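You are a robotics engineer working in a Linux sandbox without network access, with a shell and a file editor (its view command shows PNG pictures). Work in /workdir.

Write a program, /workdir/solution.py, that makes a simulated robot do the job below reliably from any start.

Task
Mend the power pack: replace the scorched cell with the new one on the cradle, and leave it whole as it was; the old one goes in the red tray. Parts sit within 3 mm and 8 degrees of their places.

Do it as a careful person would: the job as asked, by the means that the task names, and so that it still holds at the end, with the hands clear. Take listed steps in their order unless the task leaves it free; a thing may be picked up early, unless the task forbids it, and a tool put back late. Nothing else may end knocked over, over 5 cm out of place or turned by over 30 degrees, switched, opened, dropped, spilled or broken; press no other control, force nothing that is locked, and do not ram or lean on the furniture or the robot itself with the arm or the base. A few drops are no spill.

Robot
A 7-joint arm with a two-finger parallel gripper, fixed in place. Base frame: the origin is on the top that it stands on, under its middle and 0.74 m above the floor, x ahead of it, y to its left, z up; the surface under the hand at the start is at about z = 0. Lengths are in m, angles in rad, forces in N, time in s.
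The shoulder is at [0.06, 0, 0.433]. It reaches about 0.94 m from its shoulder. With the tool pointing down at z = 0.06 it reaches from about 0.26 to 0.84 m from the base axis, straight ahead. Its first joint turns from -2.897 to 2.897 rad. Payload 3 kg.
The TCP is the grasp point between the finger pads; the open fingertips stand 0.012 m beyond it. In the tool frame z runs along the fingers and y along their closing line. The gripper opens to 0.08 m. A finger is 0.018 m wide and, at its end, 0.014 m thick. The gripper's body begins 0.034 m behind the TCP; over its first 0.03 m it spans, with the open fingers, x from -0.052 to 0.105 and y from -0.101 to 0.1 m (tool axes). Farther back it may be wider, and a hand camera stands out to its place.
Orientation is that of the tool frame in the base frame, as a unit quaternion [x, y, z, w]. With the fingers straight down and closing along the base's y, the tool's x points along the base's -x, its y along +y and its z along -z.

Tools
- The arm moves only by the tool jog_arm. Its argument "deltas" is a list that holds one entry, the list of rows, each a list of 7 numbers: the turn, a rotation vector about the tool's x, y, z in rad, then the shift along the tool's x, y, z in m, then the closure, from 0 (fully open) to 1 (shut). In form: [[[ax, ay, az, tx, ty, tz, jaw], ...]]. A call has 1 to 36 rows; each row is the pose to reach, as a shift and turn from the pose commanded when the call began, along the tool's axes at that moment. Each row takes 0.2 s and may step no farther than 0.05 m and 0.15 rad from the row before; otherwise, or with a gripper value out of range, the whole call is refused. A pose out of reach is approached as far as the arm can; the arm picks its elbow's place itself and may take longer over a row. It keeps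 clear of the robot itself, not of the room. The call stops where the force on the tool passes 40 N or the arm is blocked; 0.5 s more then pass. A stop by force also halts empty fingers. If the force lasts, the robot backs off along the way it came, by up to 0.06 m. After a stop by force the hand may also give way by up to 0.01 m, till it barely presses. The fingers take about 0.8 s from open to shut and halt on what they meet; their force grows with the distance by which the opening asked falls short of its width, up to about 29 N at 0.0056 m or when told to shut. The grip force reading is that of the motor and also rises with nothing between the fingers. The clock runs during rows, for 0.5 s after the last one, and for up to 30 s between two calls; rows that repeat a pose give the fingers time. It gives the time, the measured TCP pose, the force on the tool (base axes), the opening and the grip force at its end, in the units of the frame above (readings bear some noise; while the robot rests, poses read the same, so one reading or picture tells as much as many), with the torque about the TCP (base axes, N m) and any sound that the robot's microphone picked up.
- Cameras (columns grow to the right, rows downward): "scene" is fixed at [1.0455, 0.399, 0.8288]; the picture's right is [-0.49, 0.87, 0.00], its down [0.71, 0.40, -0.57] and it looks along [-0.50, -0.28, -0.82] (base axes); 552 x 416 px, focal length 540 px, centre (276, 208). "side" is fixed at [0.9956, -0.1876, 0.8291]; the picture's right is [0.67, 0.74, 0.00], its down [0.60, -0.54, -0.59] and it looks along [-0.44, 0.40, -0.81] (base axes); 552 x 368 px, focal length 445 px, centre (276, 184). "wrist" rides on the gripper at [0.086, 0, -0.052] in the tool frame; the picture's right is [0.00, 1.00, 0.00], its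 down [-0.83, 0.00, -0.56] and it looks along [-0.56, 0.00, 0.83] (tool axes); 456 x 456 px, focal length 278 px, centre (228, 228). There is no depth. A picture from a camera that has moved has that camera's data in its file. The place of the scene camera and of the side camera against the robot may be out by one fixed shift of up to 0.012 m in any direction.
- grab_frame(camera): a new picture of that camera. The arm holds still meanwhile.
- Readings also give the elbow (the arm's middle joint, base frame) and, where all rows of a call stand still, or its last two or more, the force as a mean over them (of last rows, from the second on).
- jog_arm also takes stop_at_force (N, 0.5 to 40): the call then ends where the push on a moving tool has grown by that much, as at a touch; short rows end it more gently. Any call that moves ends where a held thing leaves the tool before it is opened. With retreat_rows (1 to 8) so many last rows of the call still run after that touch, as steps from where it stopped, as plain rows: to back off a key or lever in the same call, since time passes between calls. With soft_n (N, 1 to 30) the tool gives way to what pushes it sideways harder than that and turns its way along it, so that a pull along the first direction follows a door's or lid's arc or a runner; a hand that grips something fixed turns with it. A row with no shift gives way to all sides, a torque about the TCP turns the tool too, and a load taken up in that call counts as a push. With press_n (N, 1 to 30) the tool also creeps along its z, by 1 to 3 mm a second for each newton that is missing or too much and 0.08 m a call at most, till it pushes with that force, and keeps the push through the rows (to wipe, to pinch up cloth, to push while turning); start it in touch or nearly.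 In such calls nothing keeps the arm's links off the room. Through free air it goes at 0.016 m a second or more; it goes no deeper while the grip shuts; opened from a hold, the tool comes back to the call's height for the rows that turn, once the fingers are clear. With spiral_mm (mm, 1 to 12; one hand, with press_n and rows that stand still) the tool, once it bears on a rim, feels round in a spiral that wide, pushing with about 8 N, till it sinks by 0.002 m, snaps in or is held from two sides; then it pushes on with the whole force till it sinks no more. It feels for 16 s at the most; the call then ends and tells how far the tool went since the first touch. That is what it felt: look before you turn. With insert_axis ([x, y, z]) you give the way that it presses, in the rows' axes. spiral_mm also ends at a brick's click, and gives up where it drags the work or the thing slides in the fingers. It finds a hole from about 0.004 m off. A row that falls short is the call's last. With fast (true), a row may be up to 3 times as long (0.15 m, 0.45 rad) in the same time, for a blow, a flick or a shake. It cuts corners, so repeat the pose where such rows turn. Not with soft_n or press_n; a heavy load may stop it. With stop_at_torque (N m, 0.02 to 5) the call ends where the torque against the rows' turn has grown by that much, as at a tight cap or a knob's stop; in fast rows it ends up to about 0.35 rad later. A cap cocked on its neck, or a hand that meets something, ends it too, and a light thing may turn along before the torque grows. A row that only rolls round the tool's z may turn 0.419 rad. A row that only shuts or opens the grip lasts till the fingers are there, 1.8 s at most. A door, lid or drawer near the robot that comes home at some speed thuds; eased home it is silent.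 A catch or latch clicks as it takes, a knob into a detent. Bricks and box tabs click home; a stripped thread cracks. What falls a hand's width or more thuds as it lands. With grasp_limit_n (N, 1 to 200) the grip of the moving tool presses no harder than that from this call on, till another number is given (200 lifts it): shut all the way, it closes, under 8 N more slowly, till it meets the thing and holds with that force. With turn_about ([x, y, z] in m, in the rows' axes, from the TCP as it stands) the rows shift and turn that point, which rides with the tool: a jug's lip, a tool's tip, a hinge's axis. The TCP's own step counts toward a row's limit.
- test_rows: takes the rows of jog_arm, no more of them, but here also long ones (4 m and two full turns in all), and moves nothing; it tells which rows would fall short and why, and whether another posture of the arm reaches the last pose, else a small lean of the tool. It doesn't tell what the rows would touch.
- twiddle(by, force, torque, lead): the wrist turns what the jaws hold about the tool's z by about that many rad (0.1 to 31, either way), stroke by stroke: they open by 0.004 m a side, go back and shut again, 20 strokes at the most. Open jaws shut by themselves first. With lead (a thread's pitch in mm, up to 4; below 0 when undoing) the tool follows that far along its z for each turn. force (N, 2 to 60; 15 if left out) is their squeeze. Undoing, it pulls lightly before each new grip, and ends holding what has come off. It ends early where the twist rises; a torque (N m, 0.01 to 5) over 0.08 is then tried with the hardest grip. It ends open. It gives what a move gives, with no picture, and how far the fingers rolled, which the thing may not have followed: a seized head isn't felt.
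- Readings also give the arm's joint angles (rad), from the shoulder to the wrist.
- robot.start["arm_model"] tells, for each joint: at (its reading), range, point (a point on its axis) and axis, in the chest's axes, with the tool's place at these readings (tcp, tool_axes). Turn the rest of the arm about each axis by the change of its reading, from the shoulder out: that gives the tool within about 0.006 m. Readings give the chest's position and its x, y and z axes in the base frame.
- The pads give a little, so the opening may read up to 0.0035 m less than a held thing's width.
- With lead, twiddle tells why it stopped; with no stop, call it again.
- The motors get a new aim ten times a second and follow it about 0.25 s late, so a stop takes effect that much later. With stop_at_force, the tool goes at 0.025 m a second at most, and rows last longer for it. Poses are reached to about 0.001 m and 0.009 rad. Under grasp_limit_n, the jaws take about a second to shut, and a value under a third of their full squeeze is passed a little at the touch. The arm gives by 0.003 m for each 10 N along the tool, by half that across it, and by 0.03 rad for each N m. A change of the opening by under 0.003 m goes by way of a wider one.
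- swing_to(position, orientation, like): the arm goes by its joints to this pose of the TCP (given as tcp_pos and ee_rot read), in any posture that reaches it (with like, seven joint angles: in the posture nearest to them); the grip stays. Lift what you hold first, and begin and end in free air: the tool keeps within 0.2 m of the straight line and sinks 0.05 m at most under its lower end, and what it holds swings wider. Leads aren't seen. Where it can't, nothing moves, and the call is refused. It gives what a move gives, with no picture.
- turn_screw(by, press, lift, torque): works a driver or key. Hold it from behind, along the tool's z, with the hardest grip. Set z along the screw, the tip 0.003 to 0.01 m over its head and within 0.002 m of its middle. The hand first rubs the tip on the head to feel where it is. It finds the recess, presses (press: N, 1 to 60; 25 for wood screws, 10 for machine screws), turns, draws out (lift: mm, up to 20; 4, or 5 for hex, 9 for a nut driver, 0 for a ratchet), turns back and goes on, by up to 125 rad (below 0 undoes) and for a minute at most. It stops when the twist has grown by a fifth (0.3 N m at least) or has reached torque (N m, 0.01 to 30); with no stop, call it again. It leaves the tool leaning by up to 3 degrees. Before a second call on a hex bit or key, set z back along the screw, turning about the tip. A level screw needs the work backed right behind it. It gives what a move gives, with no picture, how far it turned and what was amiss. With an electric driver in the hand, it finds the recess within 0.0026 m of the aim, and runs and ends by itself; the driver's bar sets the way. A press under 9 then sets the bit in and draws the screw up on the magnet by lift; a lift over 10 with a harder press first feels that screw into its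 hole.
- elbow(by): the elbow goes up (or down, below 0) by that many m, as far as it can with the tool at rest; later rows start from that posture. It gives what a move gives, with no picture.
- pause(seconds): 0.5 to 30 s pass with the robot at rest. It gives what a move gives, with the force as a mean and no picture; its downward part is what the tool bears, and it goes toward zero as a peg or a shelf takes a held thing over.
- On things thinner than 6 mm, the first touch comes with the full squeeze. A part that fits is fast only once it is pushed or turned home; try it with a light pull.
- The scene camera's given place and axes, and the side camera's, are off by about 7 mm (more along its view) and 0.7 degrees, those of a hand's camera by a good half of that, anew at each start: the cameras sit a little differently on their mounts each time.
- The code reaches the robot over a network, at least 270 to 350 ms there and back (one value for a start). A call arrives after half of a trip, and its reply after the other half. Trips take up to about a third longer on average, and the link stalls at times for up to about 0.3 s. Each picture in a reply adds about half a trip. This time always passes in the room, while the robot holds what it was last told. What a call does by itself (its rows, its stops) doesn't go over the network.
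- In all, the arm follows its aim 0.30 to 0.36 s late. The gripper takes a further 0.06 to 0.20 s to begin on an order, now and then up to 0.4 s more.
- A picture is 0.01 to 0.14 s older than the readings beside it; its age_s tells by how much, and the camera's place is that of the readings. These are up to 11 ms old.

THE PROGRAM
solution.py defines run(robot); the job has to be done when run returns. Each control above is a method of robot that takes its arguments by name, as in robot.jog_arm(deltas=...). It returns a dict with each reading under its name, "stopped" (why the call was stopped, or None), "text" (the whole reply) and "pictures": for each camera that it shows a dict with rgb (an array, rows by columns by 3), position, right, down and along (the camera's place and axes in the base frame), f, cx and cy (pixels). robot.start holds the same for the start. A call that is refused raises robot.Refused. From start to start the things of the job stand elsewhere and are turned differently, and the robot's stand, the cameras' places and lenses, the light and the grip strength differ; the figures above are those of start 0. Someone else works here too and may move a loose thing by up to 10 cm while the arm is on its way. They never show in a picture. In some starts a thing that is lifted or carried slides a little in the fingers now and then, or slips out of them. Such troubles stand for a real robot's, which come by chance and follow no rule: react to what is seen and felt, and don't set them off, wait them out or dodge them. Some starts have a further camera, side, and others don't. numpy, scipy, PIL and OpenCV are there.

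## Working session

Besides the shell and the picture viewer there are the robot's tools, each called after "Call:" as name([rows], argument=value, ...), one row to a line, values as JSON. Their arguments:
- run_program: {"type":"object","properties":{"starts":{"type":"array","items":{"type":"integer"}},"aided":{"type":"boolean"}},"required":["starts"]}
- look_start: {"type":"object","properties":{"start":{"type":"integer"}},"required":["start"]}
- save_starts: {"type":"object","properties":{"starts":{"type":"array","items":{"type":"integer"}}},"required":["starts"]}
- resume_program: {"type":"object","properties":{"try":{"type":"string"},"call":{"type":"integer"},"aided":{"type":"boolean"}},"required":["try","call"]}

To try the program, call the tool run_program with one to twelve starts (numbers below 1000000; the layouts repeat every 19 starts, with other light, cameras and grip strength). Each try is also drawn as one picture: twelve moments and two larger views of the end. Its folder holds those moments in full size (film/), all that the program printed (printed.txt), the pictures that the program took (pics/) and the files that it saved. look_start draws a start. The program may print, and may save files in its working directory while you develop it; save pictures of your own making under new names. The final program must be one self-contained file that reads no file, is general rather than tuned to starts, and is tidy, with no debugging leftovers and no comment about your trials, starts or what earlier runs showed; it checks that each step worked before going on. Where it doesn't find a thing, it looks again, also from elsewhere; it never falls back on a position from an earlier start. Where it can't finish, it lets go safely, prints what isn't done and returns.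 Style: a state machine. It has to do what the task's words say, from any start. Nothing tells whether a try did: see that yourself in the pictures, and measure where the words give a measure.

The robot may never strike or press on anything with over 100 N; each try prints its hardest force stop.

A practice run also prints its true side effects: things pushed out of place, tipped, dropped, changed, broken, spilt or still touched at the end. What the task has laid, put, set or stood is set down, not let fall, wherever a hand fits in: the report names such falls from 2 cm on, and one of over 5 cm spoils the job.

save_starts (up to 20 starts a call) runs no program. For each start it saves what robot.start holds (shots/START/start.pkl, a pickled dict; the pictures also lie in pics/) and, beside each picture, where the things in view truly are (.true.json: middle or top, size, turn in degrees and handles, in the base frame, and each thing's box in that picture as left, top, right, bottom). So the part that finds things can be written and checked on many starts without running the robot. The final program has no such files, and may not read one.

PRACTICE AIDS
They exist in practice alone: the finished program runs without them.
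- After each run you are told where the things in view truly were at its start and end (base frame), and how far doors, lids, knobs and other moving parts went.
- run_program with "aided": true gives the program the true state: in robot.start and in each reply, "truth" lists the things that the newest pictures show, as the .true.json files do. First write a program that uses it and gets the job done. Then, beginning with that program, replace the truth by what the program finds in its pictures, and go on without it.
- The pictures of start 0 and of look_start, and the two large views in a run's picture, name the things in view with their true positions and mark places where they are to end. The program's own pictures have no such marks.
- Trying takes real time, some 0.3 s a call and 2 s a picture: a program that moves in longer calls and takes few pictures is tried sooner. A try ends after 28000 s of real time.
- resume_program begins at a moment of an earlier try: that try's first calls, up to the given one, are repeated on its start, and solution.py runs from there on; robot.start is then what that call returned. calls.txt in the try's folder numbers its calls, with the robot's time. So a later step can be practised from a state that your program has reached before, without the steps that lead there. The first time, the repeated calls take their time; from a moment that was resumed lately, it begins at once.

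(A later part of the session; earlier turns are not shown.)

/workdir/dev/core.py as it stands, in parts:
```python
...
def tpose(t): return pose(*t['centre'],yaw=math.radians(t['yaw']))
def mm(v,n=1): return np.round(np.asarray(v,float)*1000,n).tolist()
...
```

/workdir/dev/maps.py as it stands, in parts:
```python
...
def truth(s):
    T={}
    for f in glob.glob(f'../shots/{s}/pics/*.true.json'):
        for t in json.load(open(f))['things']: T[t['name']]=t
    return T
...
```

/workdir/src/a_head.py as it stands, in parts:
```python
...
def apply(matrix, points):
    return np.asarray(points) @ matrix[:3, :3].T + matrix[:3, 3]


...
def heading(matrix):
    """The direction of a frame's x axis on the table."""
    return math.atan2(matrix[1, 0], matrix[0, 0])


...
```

```bash
cd /workdir; cat runs/014_start2/printed.txt | cut -c1-700
```

```text
{'name': 'cell', 'centre': [0.235, 0.039, 0.009], 'size': [0.065, 0.018, 0.018], 'yaw': 73.0, 'tilt': 0, 'foot_top_z': [0.0, 0.018]}
{'stopped': None, 'text': "would fall short: row 2 (row 2: the arm would meet the robot's body; short by 0.028 m and 0.0 rad; no clear posture reaches the last pose from here; it does with the tool turned by [0.07, 0.244, 0.0] rad about the base axes)", 'would fall short': "row 2 (row 2: the arm would meet the robot's body; short by 0.028 m and 0.0 rad; no clear posture reaches the last pose from here; it does with the tool turned by [0.07, 0.244, 0.0] rad about the base axes)", 'truth': [{'name': 'cell', 'centre': [0.235, 0.039, 0.009], 'size': [0.065, 0.018, 0.018], 'yaw': 73.0, 'tilt': 0, 'foot_top_z': [0.0, 0.018]}, {'name': 'battery cover', 'centre': [0.435, 0.131, 0.032], 'size': [0.30
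0 0 row 2 (row 2: the arm would meet the robot's body; short by 0.028 m and 0.0 rad; no clear posture reaches the last pose from here; it does with the tool turned by [0.07,  ose from here; it does with the tool turned by [0.07, 0.244, 0.0] rad about the base axes)
0 0.3 None every row is in reach
30 0 row 2 (row 2: the arm would meet the robot's body; short by 0.034 m and 0.0 rad; no clear posture reaches the last pose from here; it does with the tool turned by [-0.052 e from here; it does with the tool turned by [-0.052, 0.262, 0.0] rad about the base axes)
30 0.3 None every row is in reach
60 0 row 2 (row 2: the arm would meet the robot's body; short by 0.017 m and 0.0 rad; no clear posture reaches the last pose from here; it does with the tool turned by [-0.175 e from here; it does with the tool turned by [-0.175, 0.192, 0.0] rad about the base axes)
60 0.3 None every row is in reach
90 0 row 2 (row 2: the arm would meet the robot's body; short by 0.031 m and 0.0 rad; no clear posture reaches the last pose from here; it does with the tool turned by [0.07,  ose from here; it does with the tool turned by [0.07, 0.244, 0.0] rad about the base axes)
90 0.3 None every row is in reach
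120 0 row 2 (row 2: joint 4, 6 at its end (1 is at the shoulder); short by 0.079 m and 0.0 rad; no clear posture reaches the last pose from here; it does with the tool turned b e from here; it does with the tool turned by [-0.052, 0.262, 0.0] rad about the base axes)
120 0.3 None every row is in reach
150 0 row 2 (row 2: the arm would meet the robot's body; short by 0.006 m and 0.0 rad; no clear posture reaches the last pose from here; it does with the tool turned by [-0.175 e from here; it does with the tool turned by [-0.175, 0.192, 0.0] rad about the base axes)
150 0.3 None every row is in reach
180 0 row 2 (row 2: the arm would meet the robot's body; short by 0.032 m and 0.0 rad; no clear posture reaches the last pose from here; it does with the tool turned by [-0.122 e from here; it does with the tool turned by [-0.122, 0.227, 0.0] rad about the base axes)
180 0.3 None every row is in reach
210 0 row 2 (row 2: the arm would meet the robot's body; short by 0.06 m and 0.0 rad; no clear posture reaches the last pose from here; it does with the tool turned by [-0.052, e from here; it does with the tool turned by [-0.052, 0.262, 0.0] rad about the base axes)
210 0.3 None every row is in reach
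240 0 None every row is in reach
240 0.3 None every row is in reach
270 0 None every row is in reach
270 0.3 None every row is in reach
300 0 None every row is in reach
300 0.3 None every row is in reach
330 0 None every row is in reach
330 0.3 None every row is in reach
{} 0.003 mean [ 0.31 -0.03 -0.37] std [0.43 0.47 0.32] diff std [0.63 0.51 0.36]
[[1.2, -1.2], [0.1, -0.9], [0.4, 0.4], [0.1, 0.1], [0.5, 0.4], [0.5, 0.1], [0.4, 0.3], [0.5, 0.4], [0.5, 0.3], [0.8, 0.4], [0.6, 0.5], [-0.7, -0.5], [0.6, 0.4], [0.6, -0.5], [0.3, -0.3], [0.4, -0.3], [0.1, -0.2], [0.5, -0.4], [-0.7, -0.1], [0.2, -0.4]]
{} 0.01 mean [ 0.01 -0.43 -0.21] std [0.66 0.4  0.33] diff std [0.5  0.37 0.43]
[[-0.0, 0.4], [-0.1, -0.6], [-0.7, -0.4], [-1.2, -0.5], [-1.0, -0.3], [-0.6, -0.1], [-0.3, -0.4], [1.1, -0.4], [0.4, -0.2], [0.1, -0.9], [0.7, -0.6], [0.7, -0.9], [0.9, -0.4], [1.2, -0.2], [0.7, -0.1], [-0.0, -0.1], [-0.2, -0.3], [-0.2, -0.9], [-0.4, -1.3], [-0.3, -1.2]]
{'stop_at_force': 8} 0.003 mean [ 0.16 -0.22 -0.02] std [0.67 0.44 0.48] diff std [0.44 0.53 0.4 ]
[[1.4, -0.2], [1.1, -0.3], [1.5, -0.2], [1.4, -0.2], [0.4, 0.0], [0.5, 0.2], [0.2, 0.0], [0.4, -1.0], [-0.7, -0.8], [-0.6, -0.6], [-0.3, -0.8], [-0.4, -0.6], [-0.3, 0.1], [-0.3, -0.2], [-0.0, -0.2], [-0.6, -1.3], [0.1, 0.2], [0.2, 0.3], [-0.0, 0.1], [-0.1, 0.2]]
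{'stop_at_force': 8} 0.01 mean [ 0.21 -0.15 -0.46] std [0.38 0.45 0.3 ] diff std [0.58 0.4  0.35]
[[-0.4, -1.0], [-0.1, -0.1], [0.1, -0.8], [-0.1, -0.7], [0.1, -0.7], [0.3, -0.2], [0.2, -0.3], [0.3, -0.5], [0.1, -0.4], [-0.1, -0.4], [0.6, -0.2], [0.5, -0.1], [-0.1, 0.3], [1.4, -0.4], [-0.2, -0.4], [0.3, 0.4], [0.4, 0.2], [0.6, 0.5], [0.4, 0.5], [0.5, 0.5]]
```

```bash
cd /workdir; grep -h -o "stop [a-zA-Z].\{0,70\}" runs/00[5-9]*/printed.txt | sort | uniq -c | sort -rn | head -8; grep -h "heard" runs/011_start3/printed.txt | head; grep -h LOST runs/01*/printed.txt; cd dev; python3 - <<'E'
from core import *
for s in range(19):
    T=truth(s); T.update(truth(s+19)); c=T['battery cover']; P=tpose(c); t=apply(P,[-.295,0,0]); b=apply(inv(P),[.06,0,0]); C=inv(P)@tpose(T['cell'])
    print(s,'tray r %.3f'%np.hypot(t[0]-.06,t[1]),'robot',mm(b[:2],0),'cell',mm(C[:2,3],0),round(math.degrees(heading(C))))
E
```

```text
     15 stop stopped in row 1: the force on the tool changed by as much a []
      2 stop stopped in row 1: the force on the tool changed by as much a [('heard',
      1 stop stopped in row 2: the held thing left the tool; the commande []
  heard pop 12.1
  heard pop 32.5
  heard pop 51.6
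  heard snap 168.9
  heard snap 197.8
  heard snap 219.8
0 tray r 0.747 robot [440.0, 135.0] cell [182.0, 195.0] -72
1 tray r 0.747 robot [440.0, 135.0] cell [206.0, 171.0] -66
2 tray r 0.675 robot [358.0, -173.0] cell [206.0, -76.0] -152
3 tray r 0.772 robot [457.0, -173.0] cell [135.0, -226.0] -85
4 tray r 0.723 robot [407.0, -173.0] cell [-112.0, -183.0] 127
5 tray r 0.675 robot [358.0, -173.0] cell [305.0, 76.0] -73
6 tray r 0.772 robot [457.0, -173.0] cell [128.0, -226.0] 75
7 tray r 0.747 robot [450.0, -55.0] cell [73.0, -157.0] 58
8 tray r 0.756 robot [457.0, 77.0] cell [170.0, -122.0] 96
9 tray r 0.723 robot [407.0, -173.0] cell [98.0, -152.0] -98
10 tray r 0.747 robot [440.0, 135.0] cell [12.0, 71.0] 50
11 tray r 0.713 robot [407.0, -123.0] cell [85.0, 78.0] 67
12 tray r 0.723 robot [407.0, -173.0] cell [-117.0, -130.0] 69
13 tray r 0.756 robot [457.0, 77.0] cell [51.0, -218.0] 123
14 tray r 0.802 robot [500.0, -105.0] cell [114.0, 114.0] -173
15 tray r 0.723 robot [407.0, -173.0] cell [185.0, -151.0] 106
16 tray r 0.714 robot [407.0, 127.0] cell [-5.0, -159.0] 64
17 tray r 0.723 robot [407.0, -173.0] cell [173.0, 77.0] 174
18 tray r 0.756 robot [457.0, -73.0] cell [57.0, -90.0] 177
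```

```bash
cd /workdir && ls -la . src dev && cat src/a_head.py src/b_models.py
```

```text
.:
total 40
drwxr-xr-x  8 agent agent 4096 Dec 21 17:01 .
drwxr-xr-x 22 root  root  4096 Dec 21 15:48 ..
drwxr-xr-x  2 agent agent 4096 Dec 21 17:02 dev
drwxr-xr-x  2 agent agent 4096 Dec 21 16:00 pics
drwxr-xr-x 21 agent agent 4096 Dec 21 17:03 runs
drwxr-xr-x 40 agent agent 4096 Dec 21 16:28 shots
-rw-r--r--  1 agent agent 5040 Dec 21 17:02 solution.py
drwxr-xr-x  2 agent agent 4096 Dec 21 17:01 src
drwxr-xr-x  3 agent agent 4096 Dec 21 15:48 start0

dev:
total 124
drwxr-xr-x 2 agent agent 4096 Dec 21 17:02 .
drwxr-xr-x 8 agent agent 4096 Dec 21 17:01 ..
-rw-r--r-- 1 agent agent  176 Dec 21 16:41 cal0.npy
-rw-r--r-- 1 agent agent  232 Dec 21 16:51 cal0b.npy
-rw-r--r-- 1 agent agent 2193 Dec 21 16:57 clr.py
-rw-r--r-- 1 agent agent 1626 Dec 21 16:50 col0.py
-rw-r--r-- 1 agent agent  760 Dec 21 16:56 col1.py
-rw-r--r-- 1 agent agent 2335 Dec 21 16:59 col2.py
-rw-r--r-- 1 agent agent 1589 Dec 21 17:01 core.py
-rw-r--r-- 1 agent agent  768 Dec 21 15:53 e1.py
-rw-r--r-- 1 agent agent 1281 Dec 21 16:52 e10.py
-rw-r--r-- 1 agent agent 1438 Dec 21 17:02 e11.py
-rw-r--r-- 1 agent agent  865 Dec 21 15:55 e2.py
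-rw-r--r-- 1 agent agent 1250 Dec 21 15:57 e3.py
-rw-r--r-- 1 agent agent 1182 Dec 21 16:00 e4.py
-rw-r--r-- 1 agent agent 1853 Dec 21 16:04 e5.py
-rw-r--r-- 1 agent agent 2667 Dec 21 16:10 e6.py
-rw-r--r-- 1 agent agent 1004 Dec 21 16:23 e7.py
-rw-r--r-- 1 agent agent 5240 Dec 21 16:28 e8.py
-rw-r--r-- 1 agent agent  339 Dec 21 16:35 e9.py
-rw-r--r-- 1 agent agent 3061 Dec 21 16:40 geo0.py
-rw-r--r-- 1 agent agent  682 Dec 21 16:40 geo1.py
-rw-r--r-- 1 agent agent  867 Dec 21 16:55 geo2.py
-rw-r--r-- 1 agent agent 1473 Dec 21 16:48 geo3.py
-rw-r--r-- 1 agent agent 1353 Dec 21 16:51 geo4.py
-rw-r--r-- 1 agent agent 3602 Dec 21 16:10 lib0.py
-rw-r--r-- 1 agent agent 1523 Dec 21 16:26 maps.py
-rw-r--r-- 1 agent agent  735 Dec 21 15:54 mont.py
-rw-r--r-- 1 agent agent  623 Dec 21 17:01 t1.py
-rw-r--r-- 1 agent agent 2492 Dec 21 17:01 t2.py

src:
total 36
drwxr-xr-x 2 agent agent  4096 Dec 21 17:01 .
drwxr-xr-x 8 agent agent  4096 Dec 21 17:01 ..
-rw-r--r-- 1 agent agent  2392 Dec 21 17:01 a_head.py
-rw-r--r-- 1 agent agent  6516 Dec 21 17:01 b_models.py
-rw-r--r-- 1 agent agent 12405 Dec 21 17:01 c_vision.py
"""Mend the power pack: open it, swap the scorched cell for the new one, and close it again.

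The hand camera finds each part by fitting a wire model of it to the edges in the pictures, on the
table and again between the fingers. A state machine works through a list of moves (part, goal).

Poses are 4 x 4 matrices. A part's frame has its origin in the part's middle, x along the pack and z
up; a cell's x points to its red end. The pack's frame lies on the table under the pack's middle.
"""
import itertools
import math
from collections import namedtuple

import cv2
import numpy as np
from numpy.linalg import inv, norm
from scipy.spatial.transform import Rotation


# ---------------------------------------------------------------------------------------- geometry

def pose(x=0.0, y=0.0, z=0.0, roll=0.0, pitch=0.0, yaw=0.0):
    """A shift, and a turn given as a rotation vector."""
    matrix = np.eye(4)
    matrix[:3, :3] = cv2.Rodrigues(np.array([roll, pitch, yaw], float))[0]
    matrix[:3, 3] = x, y, z
    return matrix


def vector(matrix):
    """The six numbers that pose() makes this matrix from."""
    return np.r_[matrix[:3, 3], Rotation.from_matrix(matrix[:3, :3]).as_rotvec()]


def apply(matrix, points):
    return np.asarray(points) @ matrix[:3, :3].T + matrix[:3, 3]


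def raised(matrix, by):
    return pose(z=by) @ matrix


def at_height(matrix, z):
    return raised(matrix, z - matrix[2, 3])


def heading(matrix):
    """The direction of a frame's x axis on the table."""
    return math.atan2(matrix[1, 0], matrix[0, 0])


def level(matrix):
    """The upright frame with the same place and heading."""
    return pose(*matrix[:3, 3], yaw=heading(matrix))


def wrap(angle):
    return (angle + math.pi) % (2 * math.pi) - math.pi


def blend(start, end, share):
    """The pose that lies this share of the straight way from start to end."""
    return start @ pose(*share * vector(inv(start) @ end))


def lattice(low, high, step):
    """Points that fill a box, its faces included."""
    spans = [np.linspace(a, b, math.ceil((b - a) / step) + 1) for a, b in zip(low, high)]
    return np.stack(np.meshgrid(*spans, indexing='ij'), -1).reshape(-1, 3)


def ramp(value, zero, one):
    return np.clip((value - zero) / (one - zero), 0, 1)


DOWN = pose(roll=math.pi)       # the tool in the frame of an upright part that it holds
HALF_TURN = pose(yaw=math.pi)


# ------------------------------------------------------------------------------------- wire models

# How much a pixel looks like a material, from its log brightness and its log red-to-blue and
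# green-to-magenta ratios, all three less those of the table.
MATERIALS = {
    'table': lambda light, warm, green: (ramp(warm, -0.075, -0.045) * ramp(warm, 0.22, 0.15)
                                         * ramp(abs(green), 0.07, 0.04) * ramp(light, -1.4, -1.1)),
    'black': lambda light, warm, green: (ramp(light, -0.55, -0.9) * ramp(abs(warm + 0.2), 0.4, 0.25)
                                         * ramp(abs(green), 0.25, 0.15)),
    'steel': lambda light, warm, green: (ramp(warm, -0.05, -0.12) * ramp(warm, -0.4, -0.3)
                                         * ramp(light, -1.1, -0.7) * ramp(abs(green), 0.2, 0.1)),
    'cream': lambda light, warm, green: (ramp(warm, -0.03, -0.08) * ramp(warm, -0.21, -0.16)
                                         * ramp(light, -0.8, -0.4)),
    'blue': lambda light, warm, green: ramp(warm, -0.45, -0.7) * ramp(green, -0.25, -0.15),
    'green': lambda light, warm, green: ramp(green, 0.12, 0.3),
    'purple': lambda light, warm, green: ramp(green, -0.14, -0.24) * ramp(warm, 0.0, -0.2),
    'red': lambda light, warm, green: ramp(green, -0.15, -0.28) * ramp(warm, 0.2, 0.45),
    'any': lambda light, warm, green: np.ones_like(light),
}

Box = namedtuple('Box', 'low high material')
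EDGE = np.dtype([('point', 'f8', 3), ('span', 'f8', 3), ('faces', 'f8', (2, 3)), ('crease', '?'),
                 ('material', 'U6')])


def box(x, y, z, material='any'):
    """A box from its ranges in mm; a single number is a half width about zero."""
    ranges = np.array([(-r, r) if np.isscalar(r) else sorted(r) for r in (x, y, z)]) / 1000
    return Box(ranges[:, 0], ranges[:, 1], material)


def box_edges(solid, others):
    """Samples on a box's edges, but not where another box of the same material goes on flush."""
    unit, edges = np.eye(3), []
    for axis, sides in itertools.product(range(3), itertools.product((-1, 1), repeat=2)):
        faces = [side * unit[(axis + 1 + i) % 3] for i, side in enumerate(sides)]
        corner = np.where(faces[0] + faces[1] > 0, solid.high, solid.low)
        length = solid.high[axis] - solid.low[axis]
        count = int(min(length / 0.0025, 12 + length / 0.008))
        for step in range(count):
            point = corner + unit[axis] * length * (0.05 + 0.9 * (step + 0.5) / count)
            beside = point + 1e-4 * np.outer((1, -1), faces[0] - faces[1])
            if not any(((beside > o.low) & (beside < o.high)).all(1).any()
                       for o in others if o.material == solid.material):
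                edges.append((point, unit[axis] * length / count, faces, solid.material != 'black',
                              solid.material))
    return edges


def rod_edges(frame, radius, stations, materials):
    """Samples on a rod along the frame's x: its outline, and a ring at each station."""
    axis, edges, sides = frame[:3, 0], [], 24
    turn = 2 * math.pi / sides

    def outward(angle):
        return math.cos(angle) * frame[:3, 1] + math.sin(angle) * frame[:3, 2]

    for angle in np.arange(sides) * turn:
        out = outward(angle)
        rim = frame[:3, 3] + radius * out
        for start, end, material in zip(stations, stations[1:], materials):
            faces = outward(angle - turn / 2), outward(angle + turn / 2)
            edges += [(rim + x * axis, 0.003 * axis, faces, False, material)
                      for x in np.arange(start + 0.002, end - 0.001, 0.003)]
        caps = [-axis] + [out] * (len(stations) - 2) + [axis]
        edges += [(rim + x * axis, radius * turn * np.cross(axis, out), (out, cap), True, 'any')
                  for x, cap in zip(stations, caps)]
    return edges


class Shape:
    """Edge samples to look for in a picture, and the boxes that hide what lies behind them."""

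    def __init__(self, boxes, edges=(), cores=()):
        self.boxes = [*boxes, *cores]
        self.edges = np.array([e for b in boxes for e in box_edges(b, boxes)] + list(edges), EDGE)
        self.low = self.edges['point'].min(0)
        self.high = self.edges['point'].max(0)
        self.corners = np.array(list(itertools.product(*zip(self.low, self.high))))


def hidden(eye, points, boxes):
    """Which points a box hides from the eye."""
    result = np.zeros(len(points), bool)
    ray = points - eye + 1e-12
    for solid in boxes:
        first, second = (solid.low + 2e-4 - eye) / ray, (solid.high - 2e-4 - eye) / ray
        enter, leave = np.minimum(first, second).max(1), np.maximum(first, second).min(1)
        result |= (enter < leave) & (enter < 1) & (leave > 0)
    return result


def finger_boxes(opening):
    """The fingers in the tool's frame."""
    half = opening * 500
    return [b for side in (-1, 1) for b in (
        box(11, (side * (half + 0.5), side * (half + 18)), (-13, 13)),
        box(15, (side * (half + 7), side * (half + 30)), (-28, -4)),
        box(17, (side * (half + 3), side * (half + 36)), (-50, -24)))]


def cell_shape(wrapper):
    return Shape([], rod_edges(pose(), 0.009, (-0.0325, 0.0205, 0.0315), (wrapper, 'red')),
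                 cores=[box((-32, 31), 6.3, 6.3)])


def board_boxes(floor):
    """The green board with its connector and chips, lying at this height in mm."""
    top = floor + 1.8
    return [box(55, 8, (floor, top), 'green'), box(15, 7, (top, floor + 10), 'black'),
            *[box((s * a, s * b), 4, (top, top + 1.2), 'black')
              for s in (-1, 1) for a, b in ((22, 30), (38, 44))]]


HOLDER_BOXES = [box(185, 37.5, (0, 12), 'steel'), box(166, 24, (12, 15), 'black'),
                box((160, 180), 15, (15, 20), 'blue'), box((-160, -180), 15, (15, 20), 'blue')]
SCREW_HEADS = [edge for x in (-0.172, 0.172) for edge in
               rod_edges(pose(x, pitch=-math.pi / 2), 0.005, (0.02, 0.0245), ('steel',))
               if edge[0][2] > 0.024]
HOLDER = Shape(HOLDER_BOXES, SCREW_HEADS)
CLOSED_PACK = Shape(HOLDER_BOXES + [box(151, 20, (15, 49), 'black')], SCREW_HEADS)
COVER = Shape([box(151, 20, 17, 'black')])
CLIP = Shape([box(9, 14.5, (10.3, 11.5), 'steel'), box(9, (13.3, 14.5), (-11.5, 10.3), 'steel'),
              box(9, (-13.3, -14.5), (-11.5, 10.3), 'steel')])
BARE_RETAINER = Shape([box(147, 12, 4.5, 'cream')])
RETAINER = Shape(BARE_RETAINER.boxes + board_boxes(4.5))
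BOARD = Shape(board_boxes(-5))
NEW_CELL, OLD_CELL = cell_shape('purple'), cell_shape('any')
```

```bash
cd /workdir && cat src/c_vision.py && cat dev/core.py
```

```text
# ------------------------------------------------------------------------------------------ vision

HAND_CAMERA = pose(0.0864, 0, -0.052, pitch=-0.5973) @ pose(yaw=math.pi / 2)    # in the tool's frame


class Camera:
    """What is learnt about a camera: how it sits on its mount, and the table's colour in it."""

    def __init__(self):
        self.mount = np.eye(4)
        self.table = None

    def table_tone(self, tone, relearn):
        """The table is the warmest of the common pale colours; its brightness drifts with exposure."""
        pixels = tone[::3, ::3].reshape(-1, 3)
        pixels = pixels[pixels[:, 0] > 4.1]
        if relearn or self.table is None:
            pale = pixels[abs(pixels[:, 2] - 0.05) < 0.07]
            tints = np.arange(-0.2, 0.6, 0.01)
            counts = (abs(pale[:, 1, None] - tints) < 0.025).sum(0)
            tint = max(t for i, t in enumerate(tints)
                       if counts[i] >= max(counts[max(0, i - 5):i + 6].max(), 0.25 * counts.max()))
            near = pale[abs(pale[:, 1] - tint) < 0.03]
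            self.table = np.median(near, 0) if len(near) else np.array([4.9, 0.2, 0.05])
        near = pixels[(abs(pixels[:, 1:] - self.table[1:]) < 0.04).all(1)]
        if len(near) > 1000:
            self.table[0] = np.median(near[:, 0])
        return self.table


class View:
    """One picture. With an opening it is the hand camera's, and the fingers hide a part of it."""

    def __init__(self, picture, camera, opening=None, relearn=False):
        self.camera, self.opening = camera, opening
        self.given = pose(*picture['position'])
        axes = np.c_[picture['right'], picture['down'], picture['along']]
        self.given[:3, :3] = Rotation.from_matrix(axes).as_matrix()
        self.tool = self.given @ inv(HAND_CAMERA)
        self.focal, self.centre = picture['f'], np.array([picture['cx'], picture['cy']]) - 0.5
        rgb = cv2.GaussianBlur(np.asarray(picture['rgb'], 'f4'), (0, 0), 0.7)
        opponents = np.array([[1 / 3, 1, -0.5], [1 / 3, 0, 1], [1 / 3, -1, -0.5]], 'f4')
        self.contrast = rgb @ opponents * np.float32([1, 1.5, 1.5])
        tone = np.log(rgb + 6) @ opponents
        self.tone = (tone - camera.table_tone(tone, relearn)).astype('f4')
        self.size = np.array(rgb.shape[1::-1])
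        self.likenesses = {}

    @property
    def eye(self):
        return self.given @ self.camera.mount

    def likeness(self, material):
        if material not in self.likenesses:
            self.likenesses[material] = MATERIALS[material](*cv2.split(self.tone))
        return self.likenesses[material]

    def project(self, points, eye=None):
        local = apply(inv(self.eye if eye is None else eye), points)
        return local[..., :2] / np.maximum(local[..., 2:], 1e-4) * self.focal + self.centre

    def shows(self, points):
        """Which points lie in the picture and not behind a finger."""
        pixels = self.project(points)
        inside = ((pixels > 3) & (pixels < self.size - 4)).all(1)
        if self.opening is not None:
            to_tool = inv(self.tool)
            inside[inside] = ~hidden((to_tool @ self.eye)[:3, 3], apply(to_tool, points[inside]),
                                     finger_boxes(self.opening))
        return inside

    def read(self, image, points):
        """An image's values at points in the room; NaN where the picture doesn't show them."""
        column, row = np.clip(self.project(points).round(), 0, self.size - 1).astype(int).T
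        return np.where(self.shows(points), image[row, column], np.nan)


def sample(image, pixels):
    flat = pixels.reshape(len(pixels), -1, 2).astype('f4')
    values = cv2.remap(image, flat, None, cv2.INTER_LINEAR, borderMode=cv2.BORDER_REPLICATE)
    return values.reshape(pixels.shape[:-1] + image.shape[2:])


def visible_edges(view, shape, place, blockers):
    eye = (inv(place) @ view.eye)[:3, 3]
    rays = eye - shape.edges['point']
    facing = np.einsum('nfk,nk->nf', shape.edges['faces'], rays) > 0
    edges = shape.edges[(facing[:, 0] != facing[:, 1]) | (facing.all(1) & shape.edges['crease'])]
    points = apply(place, edges['point'])
    clear = view.shows(points) & ~hidden(eye, edges['point'], shape.boxes)
    for other, where in blockers:
        to_other = inv(where)
        clear &= ~hidden((to_other @ view.eye)[:3, 3], apply(to_other, points), other.boxes)
    return edges[clear]


def edge_candidates(view, edges, pixels, normals, reach, keep=8):
    """The strongest steps of colour on lines across the edges: their offsets and weights."""
    offsets = np.arange(-reach - 1.5, reach + 1.6, 0.5)
    lines = pixels[:, None] + offsets[:, None] * normals[:, None]
    sideways = np.linspace(-2, 2, 5)[:, None] * (normals[:, ::-1] * (1, -1))[:, None]
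    profile = sample(view.contrast, lines[:, :, None] + sideways[:, None]).mean(2)
    step = norm(profile[:, 4:] - profile[:, :-4], axis=2)
    before, middle, after = step[:, :-2], step[:, 1:-1], step[:, 2:]
    strength = middle / (profile[:, 3:-3, 0] + 40)
    weights = ramp(strength, 0.02, 0.06) * strength / (strength + 0.06)
    weights *= (middle > before) & (middle >= after)
    for material in np.unique(edges['material']):
        rows = edges['material'] == material
        inward = lines[rows, 3:-3] - 2 * normals[rows, None]
        weights[rows] *= 0.35 + 0.65 * sample(view.likeness(material), inward)
    peaks = offsets[3:-3] + 0.25 * (before - after) / np.minimum(before - 2 * middle + after, -1e-6)
    best = np.argsort(-weights, 1)[:, :keep]
    return np.take_along_axis(peaks, best, 1), np.take_along_axis(weights, best, 1)


def best_offset(slopes, peaks, weights, shares):
    """Anneal a swarm of corrections towards the one that lays the most samples on edges."""
    random = np.random.default_rng(0)
    swarm = random.uniform(-1, 1, (5000, slopes.shape[1])).astype('f4')
    swarm[0] = 0
    travel = norm(slopes, axis=1)
    reach = math.ceil(abs(peaks[weights > 0]).max(initial=0)) + 4
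    offsets = np.arange(-reach, reach + 0.1, 0.5, dtype='f4')
    for scale in (1 / 8, 1 / 14, 1 / 24, 1 / 40):
        slack = np.maximum(travel * scale, 1.0)[:, None, None]
        fits = (weights[:, None] * np.exp(-0.5 * ((offsets[:, None] - peaks[:, None]) / slack) ** 2))
        fits = (fits.max(2) * shares[:, None]).astype('f4')
        columns = np.clip(swarm @ slopes.T.astype('f4') * 2 + 2 * reach + 0.5, 0, 4 * reach).astype(int)
        scores = fits[np.arange(len(fits)), columns].sum(1) - 0.3 * (swarm ** 2).sum(1)
        elite = swarm[np.argsort(-scores)[:40]]
        kin = np.repeat(elite, 40, 0) + random.normal(0, 1.2 * scale, (1600, slopes.shape[1]))
        swarm = np.vstack([elite, kin]).astype('f4')
    return elite[0].astype(float)


Fit = namedtuple('Fit', 'pose support mount')


def align(views, shape, guess, spread, blockers=(), axes=None):
    """Move a shape from the guess until its edges lie on those in the views.

    spread limits the shift and turn along the axes (the shape's own if none are given); six more
    numbers free the camera's mount as well. support is the share of the edges that were found.
    """
    spread = np.r_[spread, np.zeros(12 - len(spread))]
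    basis = np.diag(spread)[spread > 0]
    axes = guess if axes is None else axes
    state, support = np.zeros(len(basis)), 0.0

    def arrange(values):
        shift = values @ basis
        return axes @ pose(*shift[:6]) @ inv(axes) @ guess, pose(*shift[6:])

    for wide in (True, False, False):
        place, mount = arrange(state)
        nudged = [arrange(state + 0.01 * unit) for unit in np.eye(len(basis))]
        found = []
        for view in views:
            edges = visible_edges(view, shape, place, blockers)
            if not len(edges):
                continue

            def draw(points, where=place, seat=mount):
                return view.project(apply(where, points), view.eye @ seat)

            pixels = draw(edges['point'])
            spans = (draw(edges['point'] + 0.01 * edges['span']) - pixels) * 100
            lengths = norm(spans, axis=1) + 1e-9
            normals = spans[:, ::-1] * (1, -1) / lengths[:, None]
            outward = draw(edges['point'] + 1e-4 * edges['faces'].sum(1)) - pixels
            normals[(outward * normals).sum(1) < 0] *= -1
            slopes = np.column_stack([((draw(edges['point'], *other) - pixels) * normals).sum(1) * 100
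                                      for other in nudged])
            reach = int(np.clip(1.2 * norm(slopes, axis=1).max(), 5, 70)) if wide else 5
            found.append((slopes, *edge_candidates(view, edges, pixels, normals, reach),
                          np.minimum(lengths / 6, 1)))
        if sum(len(f[0]) for f in found) < 10:
            return Fit(guess, 0.0, np.eye(4))
        slopes, peaks, weights, shares = (np.concatenate(column) for column in zip(*found))
        step = best_offset(slopes, peaks, weights, shares) if wide else np.zeros(len(basis))
        rows = np.arange(len(peaks))
        for slack in (2.0, 1.5, 1.0, 1.0, 1.0):
            pull = weights * np.exp(-0.5 * ((peaks - (slopes @ step)[:, None]) / slack) ** 2)
            match = pull.argmax(1)
            weighted = slopes.T * pull[rows, match] * shares
            step = np.linalg.solve(weighted @ slopes + np.eye(len(step)),
                                   weighted @ peaks[rows, match] - state)
        state = state + step
        support = shares @ ramp(pull[rows, match], 0.1, 0.4) / shares.sum()
    place, mount = arrange(state)
    return Fit(place, support, mount)


class Ground:
    """A square map of the table, about a frame's origin and along its axes."""

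    def __init__(self, frame, reach, step):
        self.frame, self.step = at_height(level(frame), 0), step
        self.half = round(reach / step)
        ticks = np.arange(-self.half, self.half + 1) * step
        self.shape = len(ticks), len(ticks)
        x, y = np.meshgrid(ticks, ticks)
        self.points = apply(self.frame, np.c_[x.ravel(), y.ravel(), np.zeros(x.size)])

    def evidence(self, views, material, height):
        """How much each place at this height looks like the material, on average over the views."""
        layers = np.array([v.read(v.likeness(material), self.points + (0, 0, height)) for v in views])
        return (np.nansum(layers, 0) / np.maximum(np.isfinite(layers).sum(0), 1)).reshape(self.shape)

    def lookup(self, layer, points):
        cells = apply(inv(self.frame), points)[:, :2] / self.step + self.half
        column, row = np.clip(cells.round(), 0, 2 * self.half).astype(int).T
        return layer[row, column]

    def rectangles(self, inside, outside, size, gap, count=1):
        """The best (score, pose) of rectangles filled with one map and ringed, past a gap, by another."""
        def sums(image, length, width):
            kernel = tuple(2 * round(side / self.step / 2) + 1 for side in (length, width))
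            return cv2.boxFilter(image, -1, kernel, normalize=False), kernel[0] * kernel[1]

        length, width = size
        rim = 2 * gap + max(0.016, 3 * self.step)
        best, turns = np.zeros(self.shape, 'f4'), np.zeros(self.shape)
        for turn in np.arange(0, 180, np.clip(30 * width / length, 3, 15)):
            rotate = cv2.getRotationMatrix2D((self.half, self.half), turn, 1)
            core, area = sums(cv2.warpAffine(inside.astype('f4'), rotate, self.shape), length, width)
            around = cv2.warpAffine(outside.astype('f4'), rotate, self.shape)
            inner, inner_area = sums(around, length + 2 * gap, width + 2 * gap)
            outer, outer_area = sums(around, length + rim, width + rim)
            score = core / area * (outer - inner) / (outer_area - inner_area)
            score = cv2.warpAffine(score, cv2.invertAffineTransform(rotate), self.shape)
            turns[score > best] = math.radians(turn)
            best = np.maximum(best, score)
        results = []
        for _ in range(count):
            row, column = np.unravel_index(best.argmax(), self.shape)
            spot = pose((column - self.half) * self.step, (row - self.half) * self.step,
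                        yaw=turns[row, column])
            results.append((float(best[row, column]), self.frame @ spot))
            cv2.circle(best, (int(column), int(row)), round(max(width, length / 3) / self.step), 0, -1)
        return results
import glob,os,pickle,time,json
for _f in sorted(glob.glob('/workdir/src/[a-y]_*.py')): exec(compile(open(_f).read(),_f,'exec'))
from maps import truth
def tpose(t): return pose(*t['centre'],yaw=math.radians(t['yaw']))
def mm(v,n=1): return np.round(np.asarray(v,float)*1000,n).tolist()
def draw(view,items,blockers=(),scale=1,g=0.7,fingers=False):
    im=view.rgb if hasattr(view,'rgb') else np.repeat(view.contrast[...,:1],3,2)
    im=cv2.resize((255*(np.clip(im,0,255)/255.)**g).astype('u1')[:,:,::-1].copy(),None,fx=scale,fy=scale,interpolation=cv2.INTER_CUBIC)
    for k,(sh,pl) in enumerate(items):
        e=visible_edges(view,sh,pl,blockers)
        for u in view.project(apply(pl,e['point'])): cv2.circle(im,tuple(int(x) for x in np.round((u+.5)*scale-.5)),1,[(0,255,0),(0,0,255),(255,0,255),(255,255,0)][k%4],-1)
    if fingers:
        for b in finger_boxes(view.opening):
            c=np.array(list(itertools.product(*zip(b.low,b.high)))); h=cv2.convexHull((view.project(apply(view.tool,c))*scale).astype('i4')); cv2.polylines(im,[h],True,(0,255,255),1)
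    return im
def sheet(ims,cols,out='a',scale=1):
    H=max(i.shape[0] for i in ims);W=max(i.shape[1] for i in ims)
    ims=[cv2.copyMakeBorder(i,0,H-i.shape[0],0,W-i.shape[1],0) for i in ims]
    while len(ims)%cols: ims.append(ims[0]*0)
    im=np.vstack([np.hstack(ims[i:i+cols]) for i in range(0,len(ims),cols)])
    cv2.imwrite(f'/workdir/pics/{out}.png',cv2.resize(im,None,fx=scale,fy=scale,interpolation=cv2.INTER_AREA))
def mk(pic,cam,opening=None,**k):
    v=View(pic,cam,opening,**k); v.rgb=pic['rgb']; return v
```

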